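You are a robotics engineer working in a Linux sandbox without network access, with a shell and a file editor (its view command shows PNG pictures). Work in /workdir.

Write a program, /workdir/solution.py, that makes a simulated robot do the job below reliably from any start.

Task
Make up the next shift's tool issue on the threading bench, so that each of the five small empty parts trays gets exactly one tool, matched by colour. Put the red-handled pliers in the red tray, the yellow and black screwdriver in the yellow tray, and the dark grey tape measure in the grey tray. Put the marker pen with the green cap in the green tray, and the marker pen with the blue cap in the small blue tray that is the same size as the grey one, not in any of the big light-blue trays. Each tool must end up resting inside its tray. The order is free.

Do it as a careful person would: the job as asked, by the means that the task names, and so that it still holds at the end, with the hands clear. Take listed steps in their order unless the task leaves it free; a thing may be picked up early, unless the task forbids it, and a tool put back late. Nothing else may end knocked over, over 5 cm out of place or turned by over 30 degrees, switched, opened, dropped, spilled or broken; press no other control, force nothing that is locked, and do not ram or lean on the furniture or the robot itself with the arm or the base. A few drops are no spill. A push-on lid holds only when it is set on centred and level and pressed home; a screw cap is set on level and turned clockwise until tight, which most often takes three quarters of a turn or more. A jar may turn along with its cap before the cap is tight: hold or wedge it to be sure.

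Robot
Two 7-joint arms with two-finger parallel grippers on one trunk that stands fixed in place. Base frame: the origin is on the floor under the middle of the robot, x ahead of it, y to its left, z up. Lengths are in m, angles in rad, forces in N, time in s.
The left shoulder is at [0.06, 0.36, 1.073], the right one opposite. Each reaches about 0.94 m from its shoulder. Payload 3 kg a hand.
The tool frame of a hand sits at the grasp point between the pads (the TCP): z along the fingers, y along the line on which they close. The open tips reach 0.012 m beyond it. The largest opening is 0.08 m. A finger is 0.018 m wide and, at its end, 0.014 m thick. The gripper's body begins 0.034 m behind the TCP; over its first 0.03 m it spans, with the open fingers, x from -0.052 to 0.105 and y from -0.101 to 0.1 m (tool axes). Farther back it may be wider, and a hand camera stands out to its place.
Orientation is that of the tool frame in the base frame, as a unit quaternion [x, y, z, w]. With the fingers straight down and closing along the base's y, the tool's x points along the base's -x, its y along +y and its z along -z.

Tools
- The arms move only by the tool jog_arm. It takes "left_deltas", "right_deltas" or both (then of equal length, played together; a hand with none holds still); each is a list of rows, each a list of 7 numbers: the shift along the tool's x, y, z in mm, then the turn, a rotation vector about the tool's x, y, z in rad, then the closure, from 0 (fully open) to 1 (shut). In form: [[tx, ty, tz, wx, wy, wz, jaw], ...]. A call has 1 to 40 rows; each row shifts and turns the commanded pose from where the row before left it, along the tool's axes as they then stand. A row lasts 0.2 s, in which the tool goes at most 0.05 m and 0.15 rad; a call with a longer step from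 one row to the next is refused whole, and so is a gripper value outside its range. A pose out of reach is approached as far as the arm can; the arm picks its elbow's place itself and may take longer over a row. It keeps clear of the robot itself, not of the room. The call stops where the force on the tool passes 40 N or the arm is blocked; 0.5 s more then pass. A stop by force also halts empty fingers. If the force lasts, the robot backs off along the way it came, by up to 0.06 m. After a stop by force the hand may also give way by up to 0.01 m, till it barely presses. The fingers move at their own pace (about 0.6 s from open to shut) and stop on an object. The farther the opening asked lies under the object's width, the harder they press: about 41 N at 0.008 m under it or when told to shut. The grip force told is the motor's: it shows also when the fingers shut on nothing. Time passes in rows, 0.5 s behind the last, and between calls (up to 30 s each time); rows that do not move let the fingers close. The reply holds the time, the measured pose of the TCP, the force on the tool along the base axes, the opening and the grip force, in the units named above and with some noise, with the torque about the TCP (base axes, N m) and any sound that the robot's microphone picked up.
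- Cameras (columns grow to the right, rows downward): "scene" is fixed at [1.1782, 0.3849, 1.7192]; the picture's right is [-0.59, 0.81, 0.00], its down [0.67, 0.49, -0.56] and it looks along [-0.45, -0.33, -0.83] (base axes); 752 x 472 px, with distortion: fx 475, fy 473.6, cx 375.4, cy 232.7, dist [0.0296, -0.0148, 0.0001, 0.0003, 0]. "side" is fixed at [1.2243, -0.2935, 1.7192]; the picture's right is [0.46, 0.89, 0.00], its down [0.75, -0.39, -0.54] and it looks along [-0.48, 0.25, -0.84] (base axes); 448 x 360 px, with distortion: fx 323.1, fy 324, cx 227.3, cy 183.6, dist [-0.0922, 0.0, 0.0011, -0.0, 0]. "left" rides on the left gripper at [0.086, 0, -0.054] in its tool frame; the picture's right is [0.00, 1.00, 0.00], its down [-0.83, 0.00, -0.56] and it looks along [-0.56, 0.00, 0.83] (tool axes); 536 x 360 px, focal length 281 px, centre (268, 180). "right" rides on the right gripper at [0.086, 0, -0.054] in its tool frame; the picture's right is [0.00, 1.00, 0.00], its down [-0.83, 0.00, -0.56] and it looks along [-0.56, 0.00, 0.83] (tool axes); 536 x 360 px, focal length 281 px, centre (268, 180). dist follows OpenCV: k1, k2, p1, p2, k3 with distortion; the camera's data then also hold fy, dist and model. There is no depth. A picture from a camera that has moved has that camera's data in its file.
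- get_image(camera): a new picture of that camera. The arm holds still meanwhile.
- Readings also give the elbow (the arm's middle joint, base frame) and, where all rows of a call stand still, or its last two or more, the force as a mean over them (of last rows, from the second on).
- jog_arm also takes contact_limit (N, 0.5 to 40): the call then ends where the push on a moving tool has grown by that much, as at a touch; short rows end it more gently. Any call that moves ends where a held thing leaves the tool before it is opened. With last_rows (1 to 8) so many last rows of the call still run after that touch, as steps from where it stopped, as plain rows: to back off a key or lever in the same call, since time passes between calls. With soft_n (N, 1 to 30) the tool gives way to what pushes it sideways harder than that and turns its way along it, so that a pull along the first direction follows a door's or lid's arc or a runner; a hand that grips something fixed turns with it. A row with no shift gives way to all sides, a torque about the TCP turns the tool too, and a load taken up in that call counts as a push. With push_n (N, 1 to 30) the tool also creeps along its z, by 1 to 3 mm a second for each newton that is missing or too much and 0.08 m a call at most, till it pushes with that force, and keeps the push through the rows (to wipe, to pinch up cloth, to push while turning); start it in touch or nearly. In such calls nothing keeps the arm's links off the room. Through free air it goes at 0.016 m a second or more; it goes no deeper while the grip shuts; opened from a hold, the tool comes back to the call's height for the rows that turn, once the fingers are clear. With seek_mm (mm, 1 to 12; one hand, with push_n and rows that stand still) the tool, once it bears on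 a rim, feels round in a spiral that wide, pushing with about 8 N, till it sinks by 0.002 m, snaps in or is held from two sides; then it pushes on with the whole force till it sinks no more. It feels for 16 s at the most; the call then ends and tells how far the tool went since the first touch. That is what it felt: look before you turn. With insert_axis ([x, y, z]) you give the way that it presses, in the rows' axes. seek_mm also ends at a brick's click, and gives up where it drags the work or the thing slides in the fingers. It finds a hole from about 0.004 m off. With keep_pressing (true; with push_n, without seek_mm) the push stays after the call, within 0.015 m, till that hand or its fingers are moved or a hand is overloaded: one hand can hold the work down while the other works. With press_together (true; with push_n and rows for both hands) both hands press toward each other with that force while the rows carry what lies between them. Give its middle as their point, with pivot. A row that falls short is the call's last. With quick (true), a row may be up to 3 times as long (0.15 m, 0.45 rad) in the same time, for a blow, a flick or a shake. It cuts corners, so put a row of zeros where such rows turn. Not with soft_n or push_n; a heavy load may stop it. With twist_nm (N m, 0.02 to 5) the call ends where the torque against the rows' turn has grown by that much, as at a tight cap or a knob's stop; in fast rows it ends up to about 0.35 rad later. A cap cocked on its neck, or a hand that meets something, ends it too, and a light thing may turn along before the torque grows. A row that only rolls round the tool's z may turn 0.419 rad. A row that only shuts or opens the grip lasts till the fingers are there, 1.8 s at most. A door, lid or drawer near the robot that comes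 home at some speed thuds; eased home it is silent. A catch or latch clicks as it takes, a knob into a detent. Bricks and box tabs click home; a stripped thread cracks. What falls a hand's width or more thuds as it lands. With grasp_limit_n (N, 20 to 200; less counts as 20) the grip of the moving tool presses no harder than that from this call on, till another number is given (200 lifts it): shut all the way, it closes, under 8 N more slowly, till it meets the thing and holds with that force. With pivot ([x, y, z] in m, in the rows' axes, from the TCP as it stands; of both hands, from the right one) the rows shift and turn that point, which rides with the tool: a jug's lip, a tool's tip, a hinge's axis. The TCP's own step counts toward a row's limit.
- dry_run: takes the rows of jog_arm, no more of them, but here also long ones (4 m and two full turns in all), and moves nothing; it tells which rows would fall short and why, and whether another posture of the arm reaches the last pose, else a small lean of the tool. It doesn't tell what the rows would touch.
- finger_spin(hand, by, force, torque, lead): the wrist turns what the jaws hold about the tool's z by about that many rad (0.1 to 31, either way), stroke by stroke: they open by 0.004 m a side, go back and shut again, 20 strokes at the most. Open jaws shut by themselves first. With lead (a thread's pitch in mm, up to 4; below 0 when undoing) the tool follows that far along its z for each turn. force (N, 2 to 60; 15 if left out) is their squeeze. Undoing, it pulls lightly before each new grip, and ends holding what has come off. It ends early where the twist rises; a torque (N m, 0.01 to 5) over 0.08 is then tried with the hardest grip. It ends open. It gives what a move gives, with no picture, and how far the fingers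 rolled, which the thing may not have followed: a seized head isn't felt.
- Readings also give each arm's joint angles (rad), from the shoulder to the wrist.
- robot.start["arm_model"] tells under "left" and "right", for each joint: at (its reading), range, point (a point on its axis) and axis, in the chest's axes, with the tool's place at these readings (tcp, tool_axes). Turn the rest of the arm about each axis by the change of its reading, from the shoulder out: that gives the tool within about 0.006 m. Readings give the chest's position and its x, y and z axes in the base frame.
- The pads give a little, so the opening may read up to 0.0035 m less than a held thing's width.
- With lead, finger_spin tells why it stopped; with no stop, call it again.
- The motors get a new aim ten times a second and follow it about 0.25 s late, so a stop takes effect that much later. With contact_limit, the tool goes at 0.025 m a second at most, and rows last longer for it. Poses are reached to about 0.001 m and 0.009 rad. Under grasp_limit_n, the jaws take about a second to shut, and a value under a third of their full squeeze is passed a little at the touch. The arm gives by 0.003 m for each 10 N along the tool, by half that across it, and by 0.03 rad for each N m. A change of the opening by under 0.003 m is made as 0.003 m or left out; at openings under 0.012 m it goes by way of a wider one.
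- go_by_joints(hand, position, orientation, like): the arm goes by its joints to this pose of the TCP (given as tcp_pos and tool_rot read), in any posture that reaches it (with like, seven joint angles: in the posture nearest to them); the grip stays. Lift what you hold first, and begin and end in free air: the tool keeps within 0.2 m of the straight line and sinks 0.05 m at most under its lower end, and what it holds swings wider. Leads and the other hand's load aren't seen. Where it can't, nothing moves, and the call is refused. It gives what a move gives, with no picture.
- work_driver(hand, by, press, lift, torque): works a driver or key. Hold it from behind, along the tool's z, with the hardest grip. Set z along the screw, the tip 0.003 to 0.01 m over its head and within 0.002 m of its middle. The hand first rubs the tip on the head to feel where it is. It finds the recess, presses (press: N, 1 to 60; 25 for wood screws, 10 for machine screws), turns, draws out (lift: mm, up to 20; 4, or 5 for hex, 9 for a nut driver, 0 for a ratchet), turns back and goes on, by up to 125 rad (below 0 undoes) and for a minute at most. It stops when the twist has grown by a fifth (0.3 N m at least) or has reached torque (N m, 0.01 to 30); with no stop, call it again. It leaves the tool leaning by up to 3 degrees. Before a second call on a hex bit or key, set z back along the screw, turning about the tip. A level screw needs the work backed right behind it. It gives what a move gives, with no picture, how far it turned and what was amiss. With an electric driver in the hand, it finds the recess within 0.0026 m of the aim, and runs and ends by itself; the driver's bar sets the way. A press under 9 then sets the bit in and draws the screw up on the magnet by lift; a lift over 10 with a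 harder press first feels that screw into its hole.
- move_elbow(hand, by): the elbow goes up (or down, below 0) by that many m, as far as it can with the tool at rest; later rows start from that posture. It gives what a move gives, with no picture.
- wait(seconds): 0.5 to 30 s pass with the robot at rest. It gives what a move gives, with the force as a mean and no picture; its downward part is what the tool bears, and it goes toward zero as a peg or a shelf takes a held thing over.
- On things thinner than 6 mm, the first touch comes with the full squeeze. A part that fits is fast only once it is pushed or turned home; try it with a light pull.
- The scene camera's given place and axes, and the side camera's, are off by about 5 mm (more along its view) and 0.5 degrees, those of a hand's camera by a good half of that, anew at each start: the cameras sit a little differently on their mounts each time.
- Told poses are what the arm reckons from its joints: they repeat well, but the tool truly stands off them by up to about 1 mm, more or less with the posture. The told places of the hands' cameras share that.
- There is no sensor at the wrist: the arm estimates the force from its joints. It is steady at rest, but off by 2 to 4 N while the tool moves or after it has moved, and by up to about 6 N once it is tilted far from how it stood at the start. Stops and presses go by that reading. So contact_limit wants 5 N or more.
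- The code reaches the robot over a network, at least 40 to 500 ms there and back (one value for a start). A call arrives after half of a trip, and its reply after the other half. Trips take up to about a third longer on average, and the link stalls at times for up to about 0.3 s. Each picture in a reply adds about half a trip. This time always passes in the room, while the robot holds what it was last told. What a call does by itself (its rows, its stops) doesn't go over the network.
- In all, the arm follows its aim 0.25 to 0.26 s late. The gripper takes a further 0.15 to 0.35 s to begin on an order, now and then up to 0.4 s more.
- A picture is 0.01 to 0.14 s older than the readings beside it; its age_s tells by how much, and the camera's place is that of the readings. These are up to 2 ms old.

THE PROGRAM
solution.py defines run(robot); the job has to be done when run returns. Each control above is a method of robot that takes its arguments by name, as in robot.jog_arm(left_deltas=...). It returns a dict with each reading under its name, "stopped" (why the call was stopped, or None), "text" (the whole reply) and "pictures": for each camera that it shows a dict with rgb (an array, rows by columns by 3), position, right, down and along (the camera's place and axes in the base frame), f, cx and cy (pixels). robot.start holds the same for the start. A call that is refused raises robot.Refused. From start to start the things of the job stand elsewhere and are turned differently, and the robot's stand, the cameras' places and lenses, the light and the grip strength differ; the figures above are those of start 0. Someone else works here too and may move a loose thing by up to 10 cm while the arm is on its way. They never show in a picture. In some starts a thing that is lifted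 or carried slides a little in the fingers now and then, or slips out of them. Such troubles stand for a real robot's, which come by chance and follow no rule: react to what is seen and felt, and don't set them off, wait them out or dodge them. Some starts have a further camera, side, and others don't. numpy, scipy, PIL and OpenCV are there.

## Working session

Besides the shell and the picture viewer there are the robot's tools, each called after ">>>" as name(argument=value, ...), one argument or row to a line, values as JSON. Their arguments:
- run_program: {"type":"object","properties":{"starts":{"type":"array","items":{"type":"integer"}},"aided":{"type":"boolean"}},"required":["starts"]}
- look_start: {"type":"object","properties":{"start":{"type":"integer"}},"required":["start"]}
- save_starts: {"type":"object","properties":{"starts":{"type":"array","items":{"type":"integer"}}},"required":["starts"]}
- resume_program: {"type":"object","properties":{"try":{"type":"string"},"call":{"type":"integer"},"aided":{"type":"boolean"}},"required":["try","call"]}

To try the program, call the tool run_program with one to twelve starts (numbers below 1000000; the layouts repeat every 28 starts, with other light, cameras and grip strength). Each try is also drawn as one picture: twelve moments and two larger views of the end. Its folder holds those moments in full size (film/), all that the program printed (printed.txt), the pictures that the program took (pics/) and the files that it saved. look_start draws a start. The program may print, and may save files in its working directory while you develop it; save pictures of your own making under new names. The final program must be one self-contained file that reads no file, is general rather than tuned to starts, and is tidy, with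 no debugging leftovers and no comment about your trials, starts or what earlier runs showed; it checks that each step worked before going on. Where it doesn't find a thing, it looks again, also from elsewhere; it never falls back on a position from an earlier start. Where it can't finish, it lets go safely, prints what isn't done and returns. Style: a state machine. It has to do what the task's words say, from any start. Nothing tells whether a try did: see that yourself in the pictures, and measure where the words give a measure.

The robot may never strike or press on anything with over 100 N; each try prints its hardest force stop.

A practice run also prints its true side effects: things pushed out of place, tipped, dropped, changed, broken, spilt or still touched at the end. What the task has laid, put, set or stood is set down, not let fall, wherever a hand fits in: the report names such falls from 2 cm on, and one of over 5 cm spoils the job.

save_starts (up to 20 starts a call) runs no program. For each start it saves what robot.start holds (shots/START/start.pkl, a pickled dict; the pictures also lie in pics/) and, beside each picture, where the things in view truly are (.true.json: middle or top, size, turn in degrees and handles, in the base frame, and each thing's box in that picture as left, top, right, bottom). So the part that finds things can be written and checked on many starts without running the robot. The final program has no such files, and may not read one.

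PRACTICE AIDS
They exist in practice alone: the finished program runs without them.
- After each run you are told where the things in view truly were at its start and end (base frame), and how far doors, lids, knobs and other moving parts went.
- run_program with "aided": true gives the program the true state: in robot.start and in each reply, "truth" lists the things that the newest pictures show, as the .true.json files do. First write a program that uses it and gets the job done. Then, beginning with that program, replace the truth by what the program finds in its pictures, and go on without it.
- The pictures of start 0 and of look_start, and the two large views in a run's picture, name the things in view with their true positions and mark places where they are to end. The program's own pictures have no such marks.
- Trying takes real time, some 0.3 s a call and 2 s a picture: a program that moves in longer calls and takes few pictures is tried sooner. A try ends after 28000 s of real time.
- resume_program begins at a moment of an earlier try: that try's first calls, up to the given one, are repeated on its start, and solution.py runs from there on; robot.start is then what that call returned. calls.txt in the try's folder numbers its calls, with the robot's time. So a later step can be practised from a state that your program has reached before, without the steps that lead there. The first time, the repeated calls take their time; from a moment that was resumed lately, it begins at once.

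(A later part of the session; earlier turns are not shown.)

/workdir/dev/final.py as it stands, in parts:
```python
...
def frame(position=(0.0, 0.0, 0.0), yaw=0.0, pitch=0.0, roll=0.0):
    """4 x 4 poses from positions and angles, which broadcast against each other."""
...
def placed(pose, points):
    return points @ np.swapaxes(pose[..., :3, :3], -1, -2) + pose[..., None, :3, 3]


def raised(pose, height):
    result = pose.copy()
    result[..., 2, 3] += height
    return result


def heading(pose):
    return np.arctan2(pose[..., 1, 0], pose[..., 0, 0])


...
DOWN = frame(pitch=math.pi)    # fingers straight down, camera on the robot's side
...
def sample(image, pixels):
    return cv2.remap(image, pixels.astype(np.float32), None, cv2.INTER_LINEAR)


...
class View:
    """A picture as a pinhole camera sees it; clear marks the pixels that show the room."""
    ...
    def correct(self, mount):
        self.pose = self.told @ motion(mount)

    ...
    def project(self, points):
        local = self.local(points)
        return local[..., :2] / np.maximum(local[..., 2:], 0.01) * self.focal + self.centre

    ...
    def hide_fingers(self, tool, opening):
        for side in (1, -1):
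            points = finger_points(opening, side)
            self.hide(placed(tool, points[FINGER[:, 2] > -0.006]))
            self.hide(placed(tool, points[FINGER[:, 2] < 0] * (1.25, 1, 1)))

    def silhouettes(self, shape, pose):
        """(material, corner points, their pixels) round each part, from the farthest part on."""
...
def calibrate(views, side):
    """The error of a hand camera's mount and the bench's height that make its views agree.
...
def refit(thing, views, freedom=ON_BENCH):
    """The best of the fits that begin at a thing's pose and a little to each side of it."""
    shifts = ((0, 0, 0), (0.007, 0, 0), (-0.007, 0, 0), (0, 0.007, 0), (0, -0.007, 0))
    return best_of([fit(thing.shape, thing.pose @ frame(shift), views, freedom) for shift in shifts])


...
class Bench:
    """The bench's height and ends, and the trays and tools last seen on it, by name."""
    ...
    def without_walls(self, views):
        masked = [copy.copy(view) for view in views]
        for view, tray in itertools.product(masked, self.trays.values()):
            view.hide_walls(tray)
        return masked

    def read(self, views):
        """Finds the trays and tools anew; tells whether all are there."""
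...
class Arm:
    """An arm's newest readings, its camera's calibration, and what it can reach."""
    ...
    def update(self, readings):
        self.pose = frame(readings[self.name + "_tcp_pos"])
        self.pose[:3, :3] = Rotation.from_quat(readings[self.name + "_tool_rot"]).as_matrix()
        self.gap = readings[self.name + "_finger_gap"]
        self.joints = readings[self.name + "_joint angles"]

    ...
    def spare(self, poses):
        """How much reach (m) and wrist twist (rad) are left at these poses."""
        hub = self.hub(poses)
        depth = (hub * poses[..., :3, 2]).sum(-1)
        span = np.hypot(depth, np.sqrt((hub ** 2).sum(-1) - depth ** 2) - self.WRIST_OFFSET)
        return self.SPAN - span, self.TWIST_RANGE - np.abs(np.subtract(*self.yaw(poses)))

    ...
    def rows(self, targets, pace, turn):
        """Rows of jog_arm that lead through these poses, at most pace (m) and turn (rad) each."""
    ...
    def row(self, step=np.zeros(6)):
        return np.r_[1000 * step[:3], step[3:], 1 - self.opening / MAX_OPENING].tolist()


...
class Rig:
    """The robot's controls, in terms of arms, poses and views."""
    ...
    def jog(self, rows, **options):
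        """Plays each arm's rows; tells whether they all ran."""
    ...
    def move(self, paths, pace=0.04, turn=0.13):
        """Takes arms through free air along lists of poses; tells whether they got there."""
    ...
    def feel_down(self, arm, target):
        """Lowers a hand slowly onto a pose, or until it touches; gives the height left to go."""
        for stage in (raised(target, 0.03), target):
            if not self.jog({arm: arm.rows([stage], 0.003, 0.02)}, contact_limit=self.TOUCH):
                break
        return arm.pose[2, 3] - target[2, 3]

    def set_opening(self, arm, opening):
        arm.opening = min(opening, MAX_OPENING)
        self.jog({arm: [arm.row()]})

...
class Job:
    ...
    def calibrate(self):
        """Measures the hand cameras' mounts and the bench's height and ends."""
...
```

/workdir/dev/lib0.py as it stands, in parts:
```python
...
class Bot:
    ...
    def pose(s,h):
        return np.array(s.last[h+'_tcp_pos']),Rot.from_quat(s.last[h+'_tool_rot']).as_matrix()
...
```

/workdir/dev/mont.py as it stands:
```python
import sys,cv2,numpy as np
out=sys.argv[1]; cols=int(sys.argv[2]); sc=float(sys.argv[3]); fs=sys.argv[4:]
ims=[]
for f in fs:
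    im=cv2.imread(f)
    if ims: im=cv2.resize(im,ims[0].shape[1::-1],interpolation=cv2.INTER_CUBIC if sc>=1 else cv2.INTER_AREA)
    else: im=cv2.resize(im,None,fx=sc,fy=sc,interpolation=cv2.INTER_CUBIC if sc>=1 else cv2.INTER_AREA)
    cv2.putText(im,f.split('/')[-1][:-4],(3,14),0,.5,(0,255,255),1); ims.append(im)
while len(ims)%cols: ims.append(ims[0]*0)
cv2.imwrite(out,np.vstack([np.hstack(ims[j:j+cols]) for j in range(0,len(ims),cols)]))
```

View /workdir/runs/009_start0/film.png

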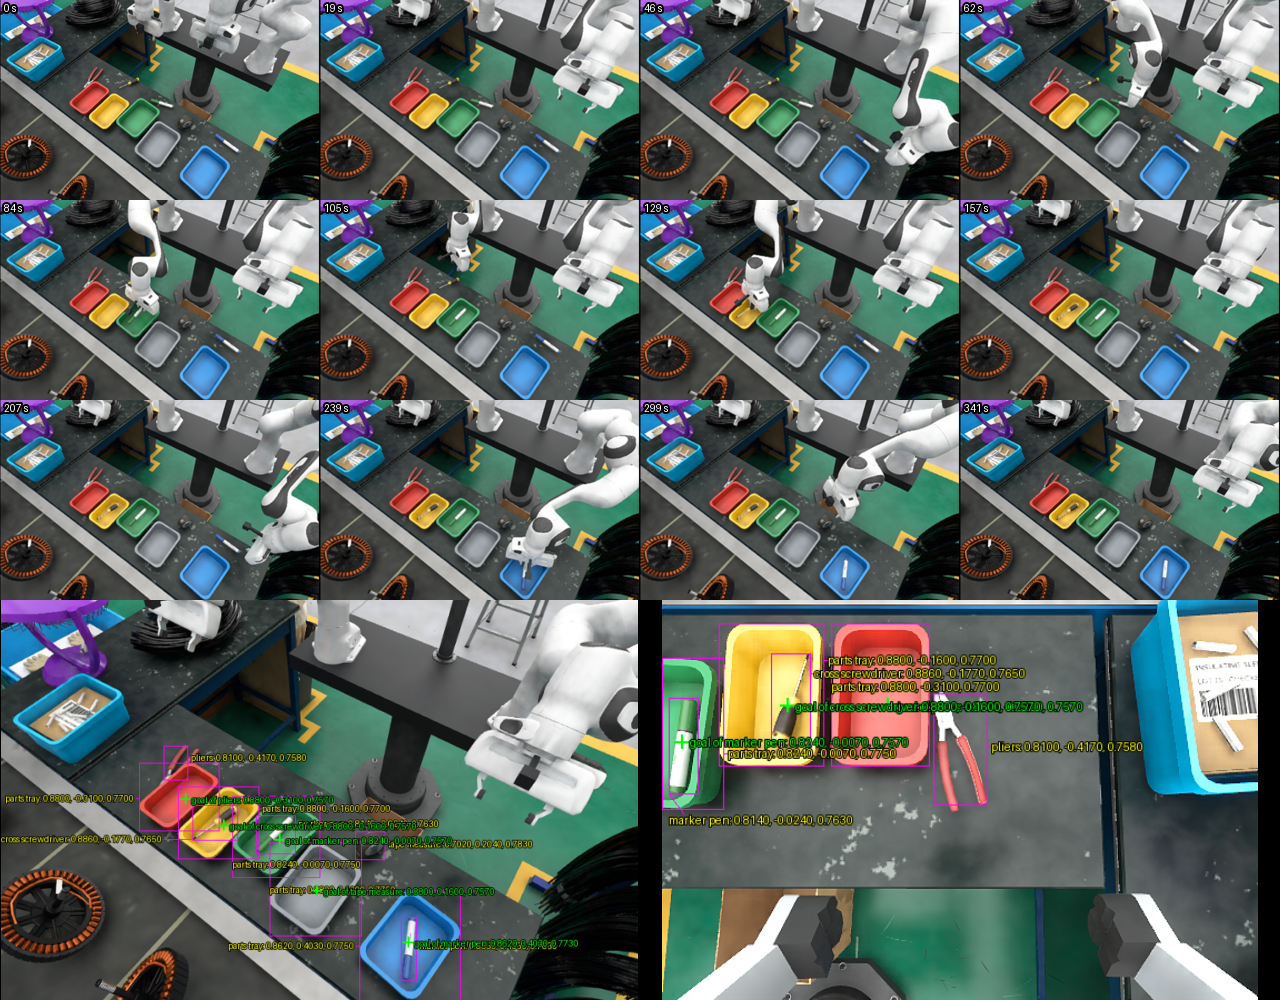

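```bash
cd /workdir/dev; ls ../runs/009_start0/pics | grep png | head -24 | tr '\n' ' '; cat > rp.py <<'E'
import pickle,glob,sys,time,os
exec(open('/workdir/dev/final.py').read())
np.set_printoptions(precision=4,suppress=True,linewidth=160)
def load(d):
    d=glob.glob(f'/workdir/runs/{d}')[0]; log=pickle.load(open(d+'/log.pkl','rb')); files=sorted(glob.glob(d+'/pics/*.png'))
    rest=[f for f in files if not os.path.basename(f).startswith('000')]
    for i,(n,k,r) in enumerate(log):
        for c,p in (r or {}).get('pictures',{}).items():
            f=f'{d}/pics/000_{c}.png' if i==0 else rest.pop(0); assert f.endswith(c+'.png'); p['file']=f; p['rgb']=cv2.imread(f)[...,::-1].copy()
    return log
def readings(log,i): return next(r for n,k,r in log[i::-1] if r and 'left_tcp_pos' in r)
class Rec:
    """views of a logged run, with the mounts calibrated as the program does"""
    def __init__(s,d):
        s.log=load(d); s.arms={h:Arm(h,x,s.log[0][2]) for h,x in(('left',1),('right',-1))}; hs=[]; s.height=.75
        s.pics=[i for i,(n,k,r) in enumerate(s.log) if r and r.get('pictures')]
        for h,a in s.arms.items():
            vs=[s.view(i,h) for i in s.pics if h in s.log[i][2]['pictures'] and i<=12]
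            a.mount,z=calibrate(vs,a.side); a.gains=vs[-1].gains; hs.append(z)
        s.height=np.mean(hs)
    def view(s,i,h=None):
        P=s.log[i][2]['pictures']; h=h or list(P)[0]
        if h not in s.arms: return View(P[h],s.height)
        a=s.arms[h]; a.update(readings(s.log,i)); v=View(P[h],s.height,a.gains); v.correct(a.mount); v.hide_fingers(a.pose,a.gap); v.arm=a; return v
    def survey(s,i,n=4):
        b=Bench(); b.height=s.height; vs=[s.view(j) for j in [j for j in s.pics if j<=i][-n:]]; b.read(vs); return b,vs
    def truth(s,i,key):
        for n,k,r in s.log[i::-1]:
            t=[t for t in (r or {}).get('truth',[]) if key in t['name']]
            if t: return t
def draw(v,things,sc=1.0,gain=1.0):
    im=np.clip(v.image*gain*(0.6+0.4*v.clear[...,None]),0,255).astype(np.uint8)[...,::-1]
    im=cv2.resize(im,None,fx=sc,fy=sc,interpolation=cv2.INTER_CUBIC)
    for th in things:
        if th is None: continue
        for m,_,px in v.silhouettes(th.shape,th.pose):
            cv2.polylines(im,[np.round(((px+.5)*sc-.5)*16).astype(np.int32)],True,(255,0,255),1,cv2.LINE_AA,4)
    return im
def grid(ims,cols,out='/workdir/v/a.png'):
    ims=[cv2.resize(i,ims[0].shape[1::-1]) for i in ims]
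    while len(ims)%cols: ims.append(ims[0]*0)
    cv2.imwrite(out,np.vstack([np.hstack(ims[j:j+cols]) for j in range(0,len(ims),cols)]))
def show(t): return f"{t.pose[0,3]:.3f},{t.pose[1,3]:.3f},{math.degrees(heading(t.pose)):.0f} {t.colour:.2f}/{t.edges:.2f}" if t else 'None'
E
cat > d1.py <<'E'
from rp import *
R=Rec('009_start0'); t=time.time(); b,vs=R.survey(18); print('read',time.time()-t); ims=[]
for i in (20,28):
    v=R.view(i); ts=[]
    for n,t in b.trays.items():
        sh=sample(v.clear,v.project(placed(t.pose,t.shape.mouth))[None]).mean()
        if sh>.3: t2=refit(t,[v]); print(i,n,sh,show(t),show(t2)); ts.append(t2)
    t=refit(b.tools['tape measure' if i==20 else 'blue marker'],b.without_walls([v])); print(show(t))
    ims.append(draw(v,ts+[t]))
ims.append(draw(R.view(142),[]))
R=Rec('009_start3'); b,vs=R.survey(18)
for i in (20,230):
  i=min(j for j in R.pics if j>=i-2) if i>100 else i
ims+= [draw(R.view(j),[]) for j in(20,48,54)]
print(R.truth(54,'pliers'))
grid(ims,3)
E
python d1.py
```

```text
000_left.png 000_right.png 000_scene.png 000_side.png 002_left.png 003_right.png 006_left.png 007_right.png 009_left.png 010_right.png 013_left.png 014_right.png 016_left.png 017_right.png 020_left.png 021_right.png 024_left.png 027_left.png 028_right.png 030_left.png 031_right.png 034_left.png 036_left.png 037_right.png read 5.916203498840332
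20 red tray 0.5 0.881,-0.310,0 0.75/1.00 0.880,-0.308,0 0.57/0.98
20 yellow tray 0.6 0.881,-0.159,0 0.91/0.98 0.876,-0.153,6 0.45/0.84
20 green tray 0.95 0.824,-0.006,177 0.86/0.97 0.824,-0.004,177 0.87/0.92
20 grey tray 0.75 0.881,0.161,0 0.72/0.99 0.880,0.161,0 0.56/0.94
20 blue tray 0.4 0.863,0.403,174 0.82/1.00 0.862,0.403,174 0.89/0.96
0.701,0.205,150 0.68/0.97
28 green tray 0.484375 0.824,-0.006,177 0.86/0.97 0.823,-0.010,179 0.27/0.87
28 grey tray 0.55 0.881,0.161,0 0.72/0.99 0.879,0.148,-9 0.29/0.86
28 blue tray 0.5 0.863,0.403,174 0.82/1.00 0.862,0.404,174 0.77/0.89
0.670,0.431,-96 0.92/1.00
[{'name': 'pliers', 'centre': [0.884, -0.304, 0.832], 'size': [0.173, 0.04, 0.016], 'yaw': -180.0, 'tilt': 26, 'foot_top_z': [0.787, 0.878], 'handles': [[0.92, -0.312, 0.815]]}]
```

View /workdir/v/a.png

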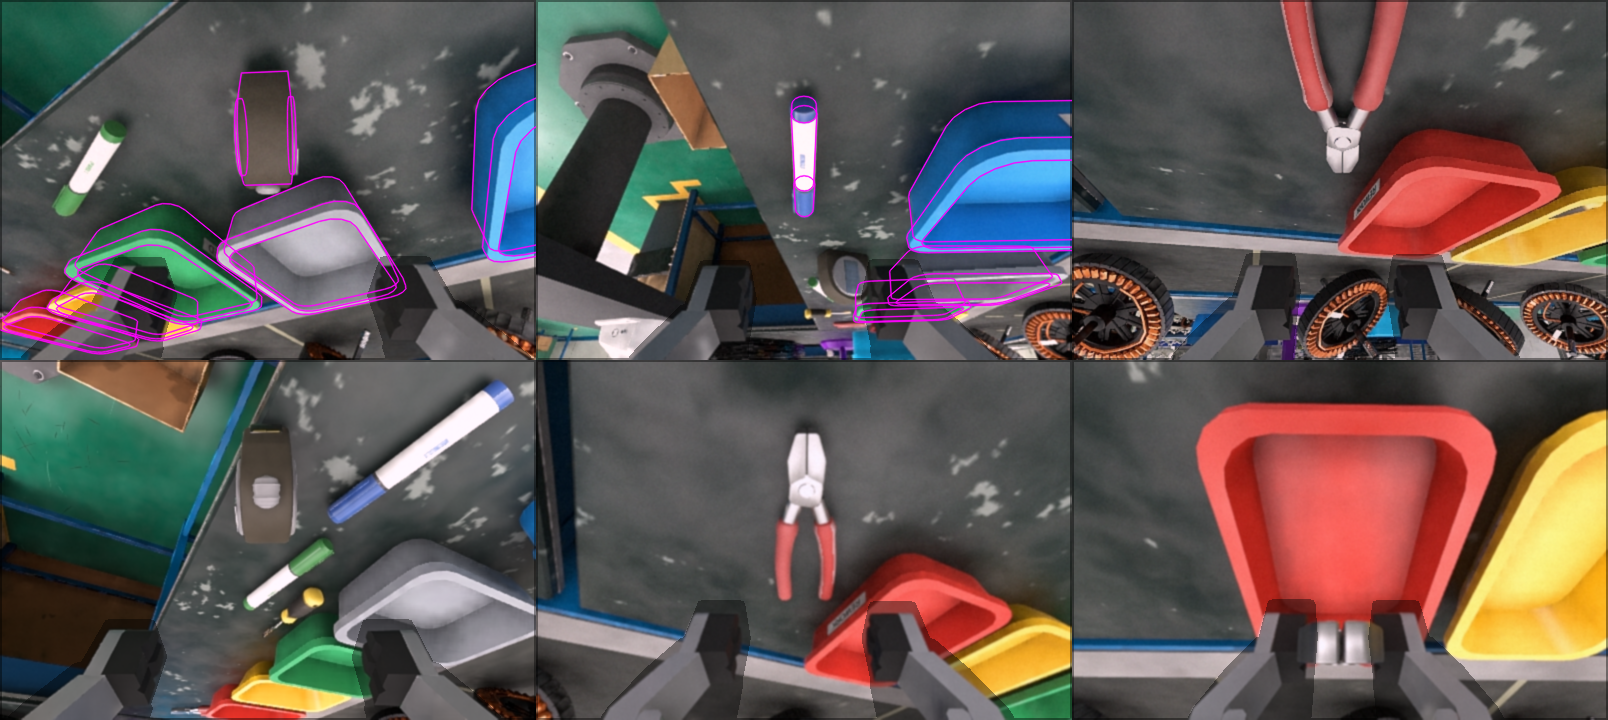

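```bash
cd /workdir/dev; cat > e6.py <<'E'


def run(robot):
    bench=Bench(); rig=Rig(robot,bench); arm=rig.arms[1]
    def tr():
        r=robot.get_image(camera='right'); return [t for t in r['truth'] if t['name']=='pliers'][0]
    def tp(t):
        return frame((*t['centre'][:2],.758),math.radians(t['yaw']))@frame((-0.001,.0075,0))
    t=[t for t in robot.start['truth'] if t['name']=='pliers'][0]
    for x,w in ((-.04,.056),(-.025,.053),(-.01,.048),(.005,.044),(.02,.04),(.05,.024),(.06,.024)):
        P=tp(t); g=P@frame((x,0,.0065),math.pi)@DOWN
        if arm.spare(g)[1]<0.2: g=g@frame(yaw=math.pi)
        arm.opening=min(.08,w+.02); rig.move({arm:[raised(g,.1)]}); rig.move({arm:[raised(g,.035)]}); left=rig.feel_down(arm,g)
        arm.opening=0; rig.jog({arm:[arm.row()]},grasp_limit_n=20); g0=arm.gap
        ok=rig.move({arm:[raised(g,.05)]},pace=.02); t1=tr()
        rig.move({arm:[raised(g,.05)@frame((0,.03,0)),raised(g,.05)]},pace=.02); r=robot.wait(seconds=2); t2=tr()
        print(f"x {x} left {left:.4f} gap {g0:.4f} {arm.gap:.4f} F {r['right_grasp_force']} ok {ok} tilt {t1['tilt']} {t2['tilt']} z {t2['foot_top_z']} c {t2['centre']} h {t2['handles']} M {r['right_moment']} W {r['right_wrist_force']}")
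        rig.feel_down(arm,g); rig.jog({arm:arm.rows([g],.003,.02)},contact_limit=8); rig.set_opening(arm,w+.02); rig.move({arm:[raised(g,.1)]}); t=tr()
E
cat final.py e6.py > ../solution.py
```

```text
(no output)
```

>>> run_program(
  starts=[13],
  aided=true,
)

```text
start 13: the program ran to its end; ended at 164 s after 112 calls; force stops 0; side effects: none; picture: runs/010_start13/film.png
truly, at the start (base frame, m): pliers middle [0.692, -0.291, 0.758], turned -90.0 degrees; parts tray middle [0.836, -0.375, 0.77], turned -84.0 degrees; cross screwdriver middle [0.681, -0.059, 0.761], turned 118.0 degrees; parts tray middle [0.91, -0.148, 0.77], turned 49.0 degrees; marker pen middle [0.674, 0.107, 0.759], turned 43.0 degrees; parts tray middle [0.88, 0.05, 0.775], turned 0.0 degrees; tape measure middle [0.669, 0.238, 0.783], turned -25.0 degrees; parts tray middle [0.88, 0.21, 0.775], turned 0.0 degrees; marker pen middle [0.803, 0.588, 0.759], turned -179.0 degrees; parts tray middle [0.769, 0.383, 0.775], turned 176.0 degrees
truly, at the end (base frame, m): pliers middle [0.67, -0.339, 0.758], turned -34.0 degrees; parts tray middle [0.836, -0.375, 0.77], turned -84.0 degrees; cross screwdriver middle [0.681, -0.059, 0.761], turned 118.0 degrees; parts tray middle [0.91, -0.148, 0.77], turned 49.0 degrees; marker pen middle [0.674, 0.107, 0.759], turned 43.0 degrees; parts tray middle [0.88, 0.05, 0.775], turned 0.0 degrees; tape measure middle [0.669, 0.238, 0.783], turned -25.0 degrees; parts tray middle [0.88, 0.21, 0.775], turned 0.0 degrees; marker pen middle [0.803, 0.588, 0.759], turned -179.0 degrees; parts tray middle [0.769, 0.383, 0.775], turned 176.0 degrees; insulating sleeve middle [0.813, -0.7, 0.823], turned -151.0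 degrees; insulating sleeve middle [0.868, -0.696, 0.823], turned 115.0 degrees; insulating sleeve middle [0.925, -0.692, 0.823], turned 83.0 degrees; box of insulating sleeves middle [0.87, -0.725, 0.786], turned -86.0 degrees; tie tray middle [0.87, -0.725, 0.8], turned -86.0 degrees
x -0.04 left 0.0001 gap 0.0008 0.0008 F 0.0 ok True tilt 1 1 z [0.748, 0.767] c [0.662, -0.347, 0.758] h [[0.625, -0.328, 0.757]] M [-0.01, -0.1, 0.11] W [-1.3, -0.8, -0.8]
x -0.025 left 0.0114 gap 0.0000 0.0000 F 14.6 ok True tilt 1 1 z [0.748, 0.767] c [0.665, -0.341, 0.758] h [[0.633, -0.316, 0.757]] M [0.03, 0.02, -0.04] W [0.4, -0.3, -0.7]
x -0.01 left 0.0125 gap 0.0000 0.0000 F 22.8 ok True tilt 1 1 z [0.748, 0.767] c [0.667, -0.34, 0.758] h [[0.634, -0.315, 0.757]] M [0.13, -0.13, 0.21] W [-0.4, -0.8, -0.6]
x 0.005 left 0.0127 gap 0.0000 0.0000 F 32.6 ok True tilt 1 1 z [0.748, 0.767] c [0.669, -0.338, 0.758] h [[0.641, -0.308, 0.757]] M [0.04, 0.15, -0.08] W [0.9, -0.3, 0.1]
x 0.02 left 0.0002 gap 0.0468 0.0461 F 20.3 ok True tilt 23 23 z [0.762, 0.844] c [0.67, -0.338, 0.803] h [[0.646, -0.308, 0.788]] M [0.05, 0.13, -0.03] W [0.9, 0.2, -3.5]
x 0.05 left 0.0002 gap 0.0234 0.0000 F 0.0 ok False tilt 1 1 z [0.748, 0.767] c [0.669, -0.338, 0.758] h [[0.644, -0.306, 0.757]] M [-0.09, 0.16, -0.01] W [0.1, 0.4, -1.3]
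x 0.06 left -0.0011 gap 0.0246 0.0246 F 17.7 ok True tilt 22 21 z [0.747, 0.824] c [0.674, -0.343, 0.785] h [[0.646, -0.316, 0.771]] M [-0.05, 0.23, 0.05] W [0.7, -0.5, -1.3]
```

View /workdir/runs/010_start13/film.png

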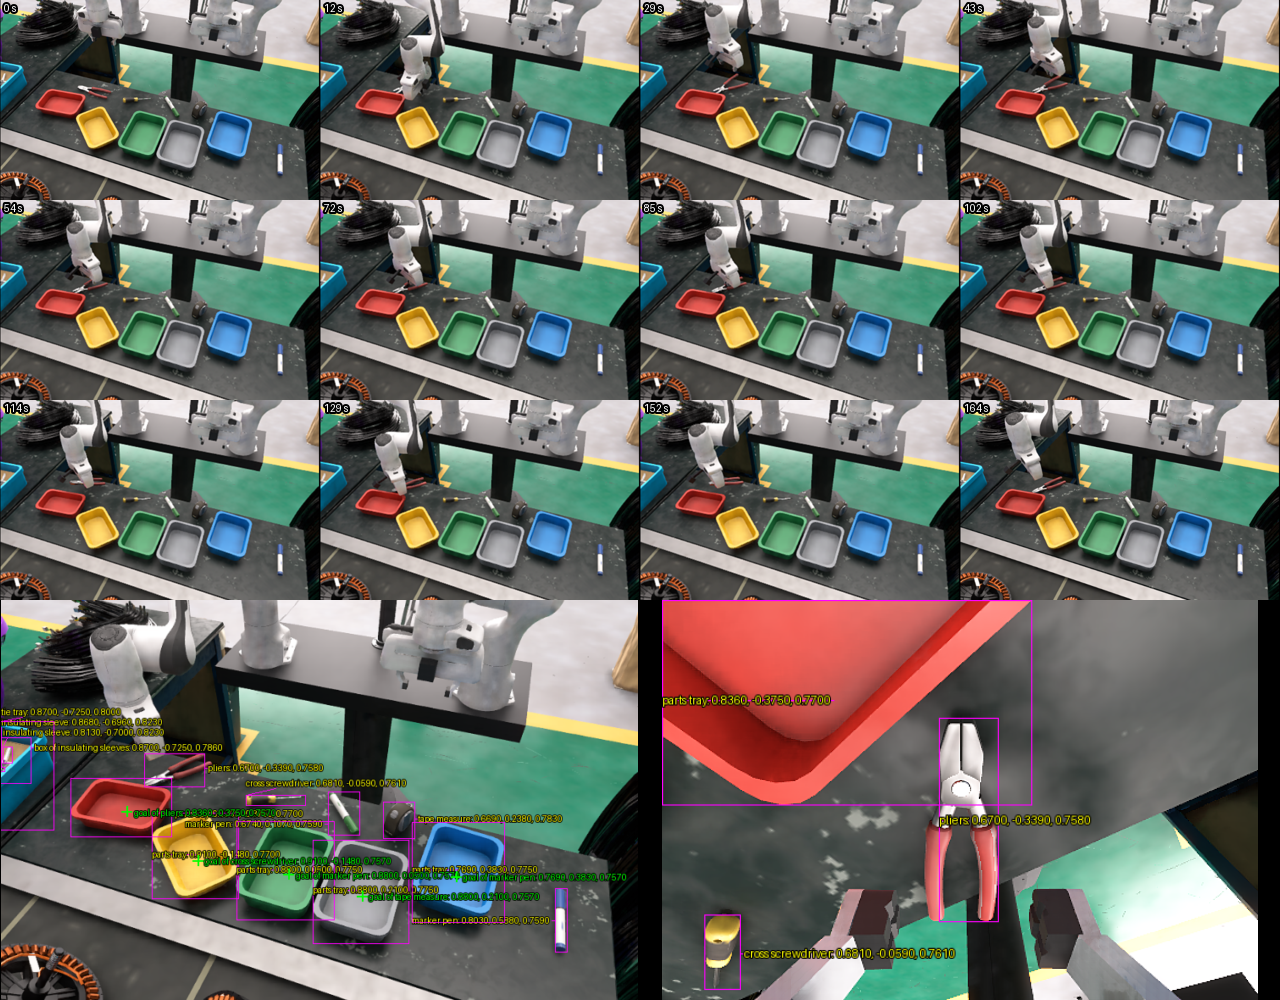

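```bash
cd /workdir; head -20 runs/010_start13/calls.txt | tr '\n' ';'; ls runs/010_start13/film runs/010_start13/pics | grep png | tr '\n' ' '
```

```text
1 3.2 s jog_arm;2 4.2 s jog_arm;3 5.2 s jog_arm;4 7.8 s jog_arm;5 12.2 s jog_arm;6 13.4 s jog_arm;7 13.6 s get_image;8 15.0 s jog_arm;9 17.6 s wait;10 17.8 s get_image;11 19.8 s jog_arm;12 22.6 s jog_arm;13 23.4 s jog_arm;14 25.1 s jog_arm;15 26.3 s jog_arm;16 26.4 s get_image;17 29.1 s jog_arm;18 30.1 s jog_arm;19 31.1 s jog_arm;20 33.3 s jog_arm;00_0s.png 01_12s.png 02_29s.png 03_43s.png 04_54s.png 05_72s.png 06_85s.png 07_102s.png 08_114s.png 09_129s.png 10_152s.png 11_164s.png 000_left.png 000_right.png 000_scene.png 000_side.png 009_right.png 013_right.png 020_right.png 029_right.png 033_right.png 040_right.png 049_right.png 053_right.png 060_right.png 069_right.png 073_right.png 080_right.png 089_right.png 092_right.png 100_right.png 108_right.png 111_right.png 118_right.png 127_right.png 130_right.png 137_right.png 
```

```bash
cd /workdir; P=runs/010_start13/pics; python dev/mont.py v/a.png 3 1 $P/009_right.png $P/020_right.png $P/029_right.png $P/040_right.png $P/060_right.png $P/089_right.png $P/100_right.png $P/108_right.png $P/127_right.png
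```

```text
(no output)
```

View /workdir/v/a.png

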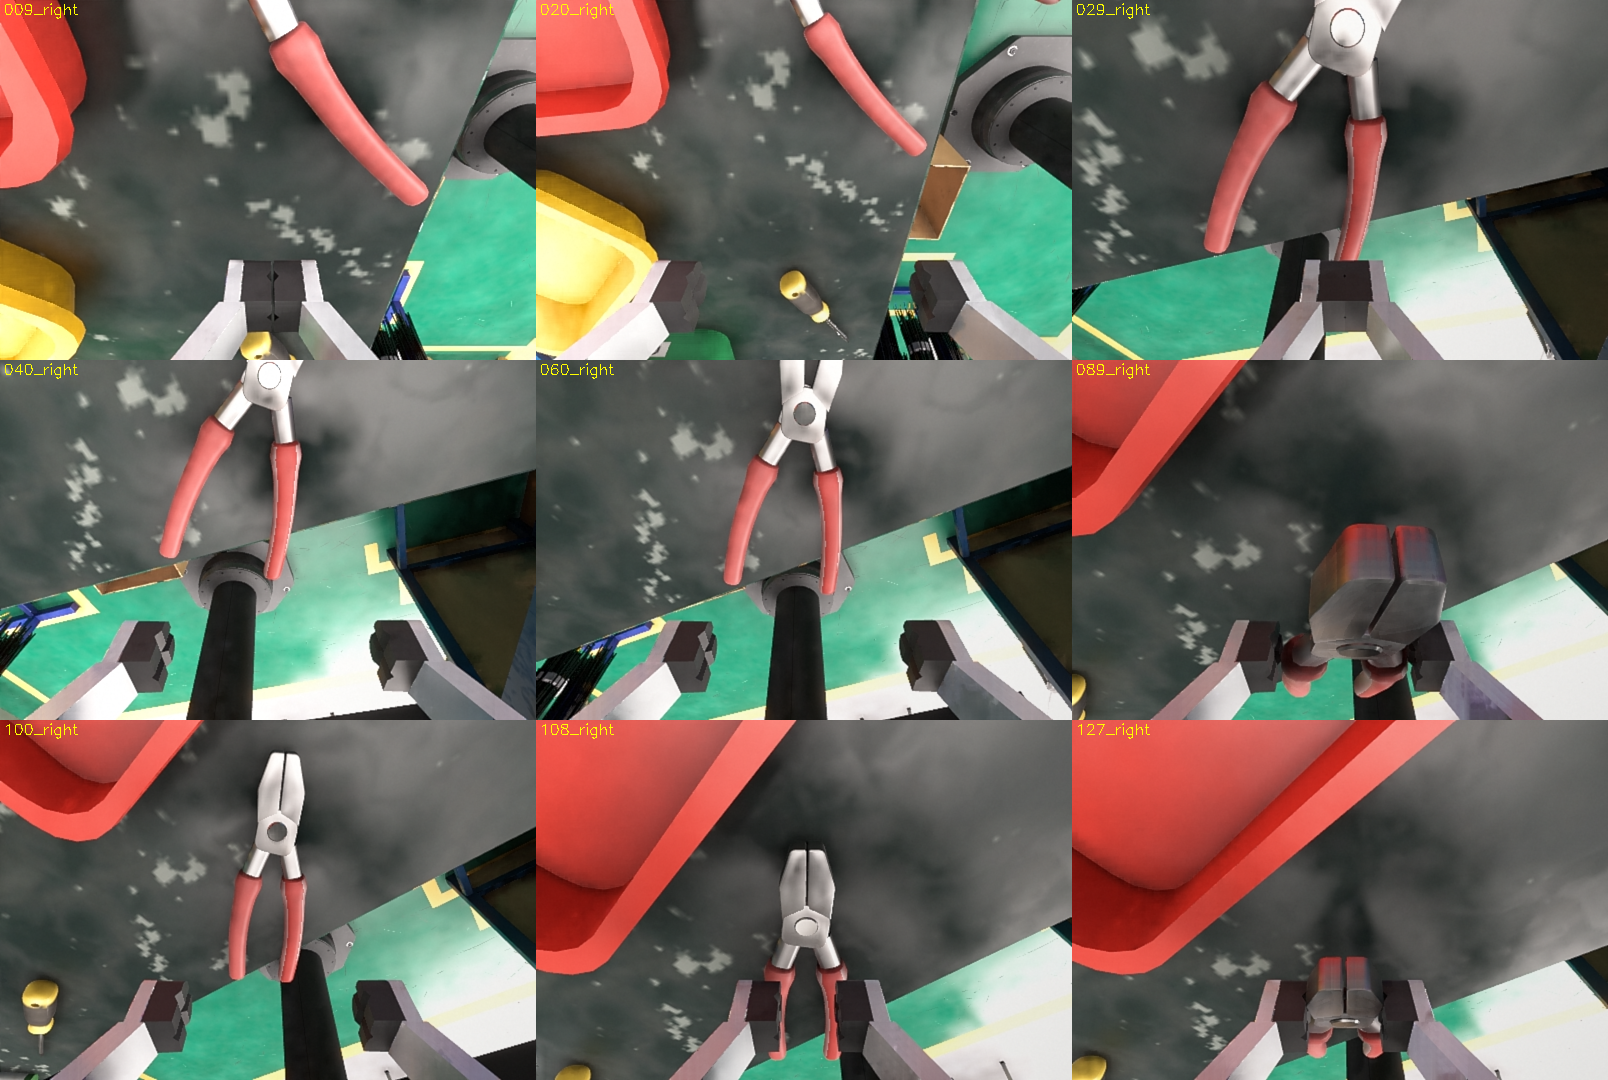

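```bash
cd /workdir; python - <<'E'
import cv2,numpy as np
P='runs/010_start13/film/'
ims=[cv2.imread(P+f) for f in('00_0s.png','01_12s.png','02_29s.png','03_43s.png')]
print(ims[0].shape); h,w=ims[0].shape[:2]
ims=[cv2.resize(i[int(.25*h):int(.65*h),int(.1*w):int(.5*w)],(750,470),interpolation=cv2.INTER_CUBIC) for i in ims]
cv2.imwrite('v/a.png',np.vstack([np.hstack(ims[:2]),np.hstack(ims[2:])]))
E
cat runs/010_start13/pics/009_right.json; ls runs/010_start13 runs/010_start13/pics | head -12
```

```text
(400, 640, 3)
{"position": [0.6999, -0.3362, 0.8687], "right": [-1.0, -0.0028, -0.0019], "down": [-0.0034, 0.8269, 0.5625], "along": [0.0, 0.5625, -0.8269], "f": 280.9, "cx": 268.0, "cy": 180.0, "age_s": 0.048}runs/010_start13:
calls.txt
film
film.png
pics
printed.txt
solution.py

runs/010_start13/pics:
000_left.json
000_left.png
000_right.json
```

View /workdir/v/a.png

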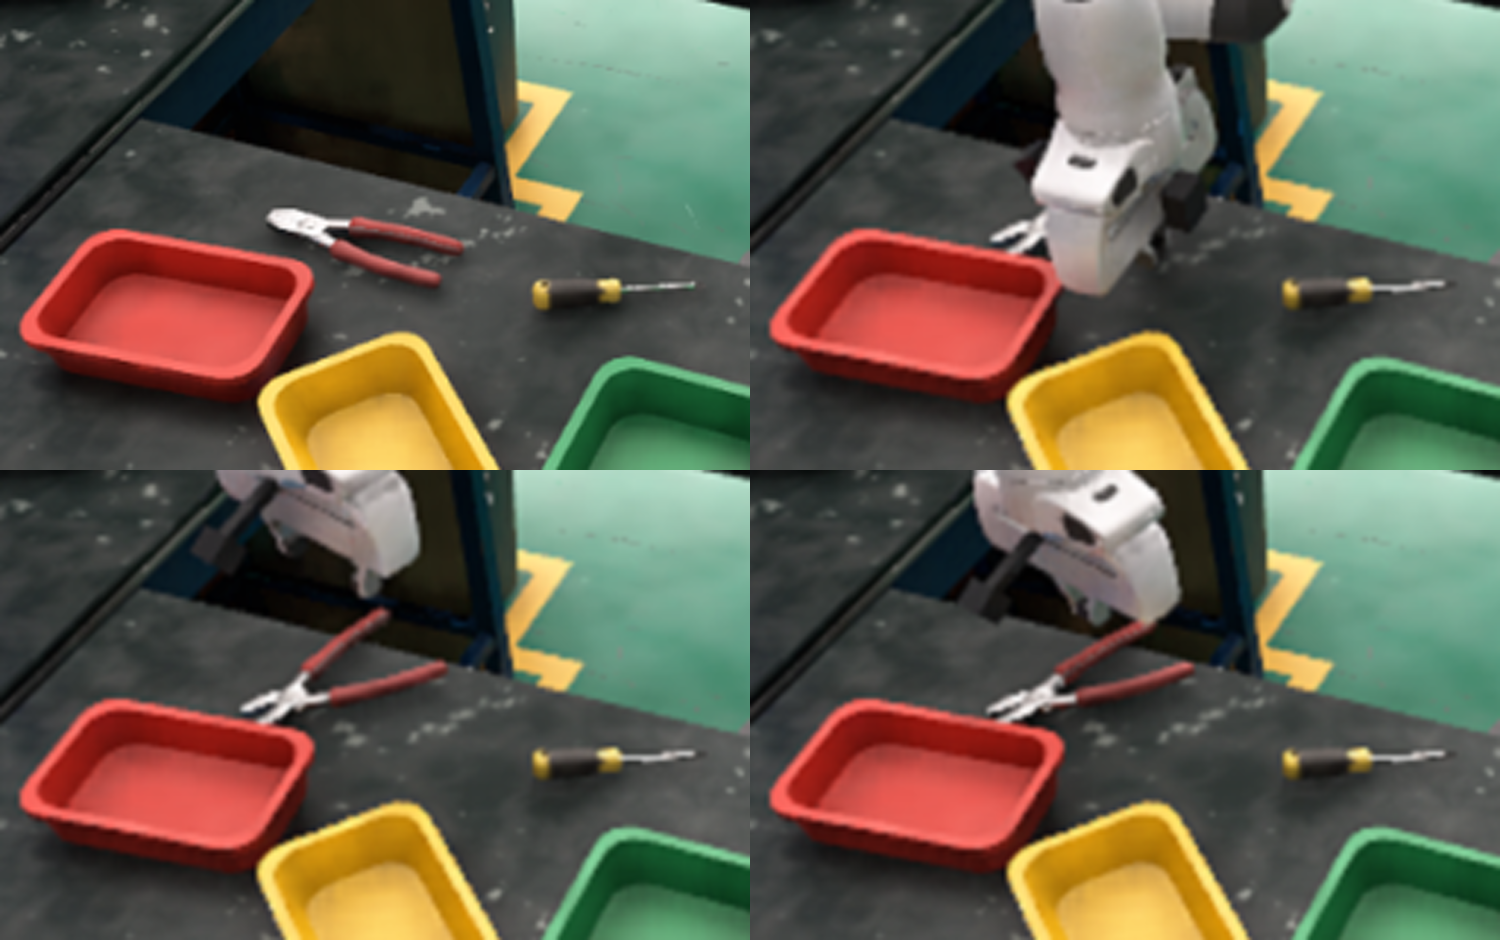

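```bash
cd /workdir/dev; cat > e7.py <<'E'


def run(robot):
    bench=Bench(); rig=Rig(robot,bench); arm=rig.arms[1]
    def tr(s):
        r=robot.get_image(camera='right'); t=[t for t in r['truth'] if t['name']=='pliers']; print(s,arm.gap,arm.pose[:3,3].round(4),[(x['centre'],x['yaw'],x['tilt'],x['size']) for x in t])
    tr('before')
    for o in (.062,.056,.05,.044,.03):
        rig.set_opening(arm,o); tr(o)
E
cat final.py e7.py > ../solution.py
```

```text
(no output)
```

>>> resume_program(
  try="010_start13",
  call=4,
  aided=true,
)

```text
start 13: the program ran to its end; ended at 14 s after 11 calls; force stops 0; side effects: none; picture: runs/011_start13/film.png
truly, at the start (base frame, m): pliers middle [0.692, -0.291, 0.758], turned -90.0 degrees; parts tray middle [0.836, -0.375, 0.77], turned -84.0 degrees; cross screwdriver middle [0.681, -0.059, 0.761], turned 118.0 degrees; parts tray middle [0.91, -0.148, 0.77], turned 49.0 degrees; marker pen middle [0.674, 0.107, 0.759], turned 43.0 degrees; parts tray middle [0.88, 0.05, 0.775], turned 0.0 degrees; tape measure middle [0.669, 0.238, 0.783], turned -25.0 degrees; parts tray middle [0.88, 0.21, 0.775], turned 0.0 degrees; marker pen middle [0.803, 0.588, 0.759], turned -179.0 degrees; parts tray middle [0.769, 0.383, 0.775], turned 176.0 degrees
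truly, at the end (base frame, m): pliers middle [0.662, -0.347, 0.758], turned -17.0 degrees; parts tray middle [0.836, -0.375, 0.77], turned -84.0 degrees; cross screwdriver middle [0.681, -0.059, 0.761], turned 118.0 degrees; parts tray middle [0.91, -0.148, 0.77], turned 49.0 degrees; marker pen middle [0.674, 0.107, 0.759], turned 43.0 degrees; parts tray middle [0.88, 0.05, 0.775], turned 0.0 degrees; tape measure middle [0.669, 0.238, 0.783], turned -25.0 degrees; parts tray middle [0.88, 0.21, 0.775], turned 0.0 degrees; marker pen middle [0.803, 0.588, 0.759], turned -179.0 degrees; parts tray middle [0.769, 0.383, 0.775], turned 176.0 degrees
before 0.076 [ 0.6992 -0.2496  0.7648] [([0.662, -0.347, 0.758], -17.0, 1, [0.173, 0.04, 0.016])]
0.062 0.062 [ 0.6992 -0.2497  0.7648] [([0.662, -0.347, 0.758], -17.0, 1, [0.173, 0.04, 0.016])]
0.056 0.056 [ 0.6992 -0.2497  0.7648] [([0.662, -0.347, 0.758], -17.0, 1, [0.173, 0.04, 0.016])]
0.05 0.05 [ 0.6992 -0.2497  0.7648] [([0.662, -0.347, 0.758], -17.0, 1, [0.173, 0.04, 0.016])]
0.044 0.044 [ 0.6992 -0.2497  0.7648] [([0.662, -0.347, 0.758], -17.0, 1, [0.173, 0.04, 0.016])]
0.03 0.03 [ 0.6992 -0.2497  0.7648] [([0.662, -0.347, 0.758], -17.0, 1, [0.173, 0.04, 0.016])]
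```

```bash
cd /workdir/dev; cat > e6.py <<'E'


def run(robot):
    bench=Bench(); rig=Rig(robot,bench); arm=rig.arms[1]
    def tr():
        r=robot.get_image(camera='right'); return [t for t in r['truth'] if t['name']=='pliers'][0]
    def tp(t):
        return frame((*t['centre'][:2],.758),math.radians(t['yaw']))@frame((0,.0075,0))
    t=[t for t in robot.start['truth'] if t['name']=='pliers'][0]
    for x,w in ((.012,.05),(.002,.05),(-.008,.052),(-.018,.054),(-.028,.056),(-.04,.056)):
        for _ in range(2):
            P=tp(t); g=P@frame((x,0,.0065),math.pi)@DOWN
            if arm.spare(g)[1]<0.1: g=g@frame(yaw=math.pi)
            arm.opening=.08; rig.move({arm:[raised(g,.06)]}); t0=t; t=tr()
            if t0['centre']==t['centre']: break
        left=rig.feel_down(arm,g)
        rig.set_opening(arm,w+.004); arm.opening=0; rig.jog({arm:[arm.row()]},grasp_limit_n=20); g0=arm.gap
        ok=rig.move({arm:[raised(g,.07)]},pace=.02); t1=tr()
        rig.move({arm:[raised(g,.07)@frame((0,.03,0)),raised(g,.07)]},pace=.02); r=robot.wait(seconds=2); t2=tr()
        print(f"x {x} left {left:.4f} gap {g0:.4f} {arm.gap:.4f} F {r['right_grasp_force']} ok {ok} tilt {t1['tilt']} {t2['tilt']} z {t2['foot_top_z']} c {t2['centre']} h {t2['handles']} tcp {arm.pose[:3,3].round(3)} yaw {t['yaw']} {t2['yaw']}")
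        rig.feel_down(arm,g); rig.jog({arm:arm.rows([g],.003,.02)},contact_limit=8); rig.set_opening(arm,.08); rig.move({arm:[raised(g,.06)]}); t=tr()
E
cat final.py e6.py > ../solution.py
```

```text
(no output)
```

>>> run_program(
  starts=[4,2],
  aided=true,
)

```text
start 4: the program ran to its end; ended at 164 s after 102 calls; force stops 0; side effects: none; picture: runs/012_start4/film.png
truly, at the start (base frame, m): pliers middle [0.632, -0.402, 0.758], turned 97.0 degrees; parts tray middle [0.825, -0.35, 0.77], turned -108.0 degrees; cross screwdriver middle [0.647, -0.152, 0.761], turned -114.0 degrees; parts tray middle [0.88, -0.16, 0.77], turned 0.0 degrees; marker pen middle [0.709, 0.021, 0.759], turned 109.0 degrees; parts tray middle [0.88, 0.0, 0.775], turned 0.0 degrees; tape measure middle [0.661, 0.203, 0.783], turned 126.0 degrees; parts tray middle [0.88, 0.16, 0.775], turned 0.0 degrees; marker pen middle [0.836, 0.507, 0.759], turned 64.0 degrees; parts tray middle [0.88, 0.32, 0.775], turned 0.0 degrees
truly, at the end (base frame, m): pliers middle [0.633, -0.402, 0.758], turned 97.0 degrees; parts tray middle [0.825, -0.35, 0.77], turned -108.0 degrees; cross screwdriver middle [0.647, -0.152, 0.761], turned -114.0 degrees; parts tray middle [0.88, -0.16, 0.77], turned 0.0 degrees; marker pen middle [0.709, 0.021, 0.759], turned 109.0 degrees; parts tray middle [0.88, 0.0, 0.775], turned 0.0 degrees; tape measure middle [0.661, 0.203, 0.783], turned 126.0 degrees; parts tray middle [0.88, 0.16, 0.775], turned 0.0 degrees; marker pen middle [0.836, 0.507, 0.759], turned 64.0 degrees; parts tray middle [0.88, 0.32, 0.775], turned 0.0 degrees; insulating sleeve middle [0.813, -0.75, 0.823], turned -151.0 degrees; insulating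 sleeve middle [0.868, -0.746, 0.823], turned 115.0 degrees; insulating sleeve middle [0.817, -0.809, 0.823], turned 32.0 degrees; box of insulating sleeves middle [0.87, -0.775, 0.786], turned -86.0 degrees; tie tray middle [0.87, -0.775, 0.8], turned -86.0 degrees
x 0.012 left 0.0005 gap 0.0476 0.0476 F 17.8 ok True tilt 1 1 z [0.818, 0.837] c [0.632, -0.402, 0.828] h [[0.63, -0.444, 0.827]] tcp [ 0.623 -0.391  0.835] yaw 97.0 97.0
x 0.002 left 0.0002 gap 0.0486 0.0486 F 17.5 ok True tilt 1 1 z [0.819, 0.836] c [0.632, -0.403, 0.828] h [[0.63, -0.444, 0.827]] tcp [ 0.624 -0.402  0.835] yaw 97.0 97.0
x -0.008 left 0.0001 gap 0.0510 0.0510 F 17.2 ok True tilt 0 0 z [0.82, 0.836] c [0.633, -0.404, 0.828] h [[0.63, -0.445, 0.828]] tcp [ 0.626 -0.413  0.835] yaw 97.0 97.0
x -0.018 left -0.0003 gap 0.0527 0.0527 F 17.4 ok True tilt 1 0 z [0.82, 0.836] c [0.633, -0.403, 0.828] h [[0.629, -0.443, 0.828]] tcp [ 0.627 -0.421  0.835] yaw 96.0 96.0
x -0.028 left 0.0004 gap 0.0541 0.0541 F 18.2 ok True tilt 1 0 z [0.819, 0.835] c [0.633, -0.402, 0.827] h [[0.63, -0.443, 0.827]] tcp [ 0.629 -0.431  0.834] yaw 96.0 97.0
x -0.04 left -0.0005 gap 0.0547 0.0544 F 18.4 ok True tilt 1 0 z [0.82, 0.836] c [0.634, -0.402, 0.828] h [[0.632, -0.443, 0.828]] tcp [ 0.632 -0.443  0.835] yaw 97.0 97.0

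start 2: the program ran to its end; ended at 163 s after 102 calls; force stops 0; side effects: none; picture: runs/012_start2/film.png
truly, at the start (base frame, m): pliers middle [0.652, -0.374, 0.758], turned 118.0 degrees; parts tray middle [0.862, -0.286, 0.77], turned 12.0 degrees; cross screwdriver middle [0.69, -0.201, 0.761], turned 74.0 degrees; parts tray middle [0.88, -0.11, 0.77], turned 0.0 degrees; marker pen middle [0.693, 0.073, 0.759], turned -61.0 degrees; parts tray middle [0.88, 0.05, 0.775], turned 0.0 degrees; tape measure middle [0.647, 0.254, 0.783], turned 45.0 degrees; parts tray middle [0.88, 0.21, 0.775], turned 0.0 degrees; marker pen middle [0.641, 0.589, 0.759], turned 72.0 degrees; parts tray middle [0.889, 0.412, 0.775], turned 54.0 degrees
truly, at the end (base frame, m): pliers middle [0.653, -0.372, 0.758], turned 119.0 degrees; parts tray middle [0.862, -0.286, 0.77], turned 12.0 degrees; cross screwdriver middle [0.69, -0.201, 0.761], turned 74.0 degrees; parts tray middle [0.88, -0.11, 0.77], turned 0.0 degrees; marker pen middle [0.693, 0.073, 0.759], turned -61.0 degrees; parts tray middle [0.88, 0.05, 0.775], turned 0.0 degrees; tape measure middle [0.647, 0.254, 0.783], turned 45.0 degrees; parts tray middle [0.88, 0.21, 0.775], turned 0.0 degrees; marker pen middle [0.641, 0.589, 0.759], turned 72.0 degrees; parts tray middle [0.889, 0.412, 0.775], turned 54.0 degrees; insulating sleeve middle [0.813, -0.7, 0.823], turned -151.0 degrees; insulating sleeve middle [0.868, -0.696, 0.823], turned 115.0 degrees; box of insulating sleeves middle [0.87, -0.725, 0.786], turned -86.0 degrees; tie tray middle [0.87, -0.725, 0.8], turned -86.0 degrees; insulating sleeve middle [0.817, -0.759, 0.823], turned 32.0 degrees; insulating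 sleeve middle [0.925, -0.692, 0.823], turned 83.0 degrees
x 0.012 left 0.0002 gap 0.0476 0.0476 F 20.5 ok True tilt 2 1 z [0.818, 0.837] c [0.653, -0.373, 0.828] h [[0.666, -0.412, 0.827]] tcp [ 0.641 -0.367  0.835] yaw 118.0 118.0
x 0.002 left 0.0006 gap 0.0484 0.0484 F 21.4 ok True tilt 1 1 z [0.818, 0.836] c [0.653, -0.374, 0.827] h [[0.665, -0.413, 0.827]] tcp [ 0.645 -0.375  0.835] yaw 118.0 119.0
x -0.008 left -0.0001 gap 0.0510 0.0510 F 21.2 ok True tilt 1 1 z [0.819, 0.837] c [0.654, -0.372, 0.828] h [[0.666, -0.412, 0.827]] tcp [ 0.651 -0.384  0.835] yaw 118.0 119.0
x -0.018 left 0.0009 gap 0.0526 0.0526 F 20.6 ok True tilt 1 0 z [0.819, 0.836] c [0.653, -0.372, 0.828] h [[0.666, -0.411, 0.827]] tcp [ 0.655 -0.392  0.835] yaw 119.0 119.0
x -0.028 left 0.0001 gap 0.0540 0.0540 F 21.1 ok True tilt 29 29 z [0.761, 0.859] c [0.656, -0.376, 0.81] h [[0.666, -0.411, 0.829]] tcp [ 0.661 -0.4    0.835] yaw 119.0 119.0
x -0.04 left -0.0003 gap 0.0544 0.0544 F 21.3 ok True tilt 0 0 z [0.82, 0.836] c [0.654, -0.372, 0.828] h [[0.667, -0.411, 0.828]] tcp [ 0.666 -0.41   0.836] yaw 119.0 119.0
```

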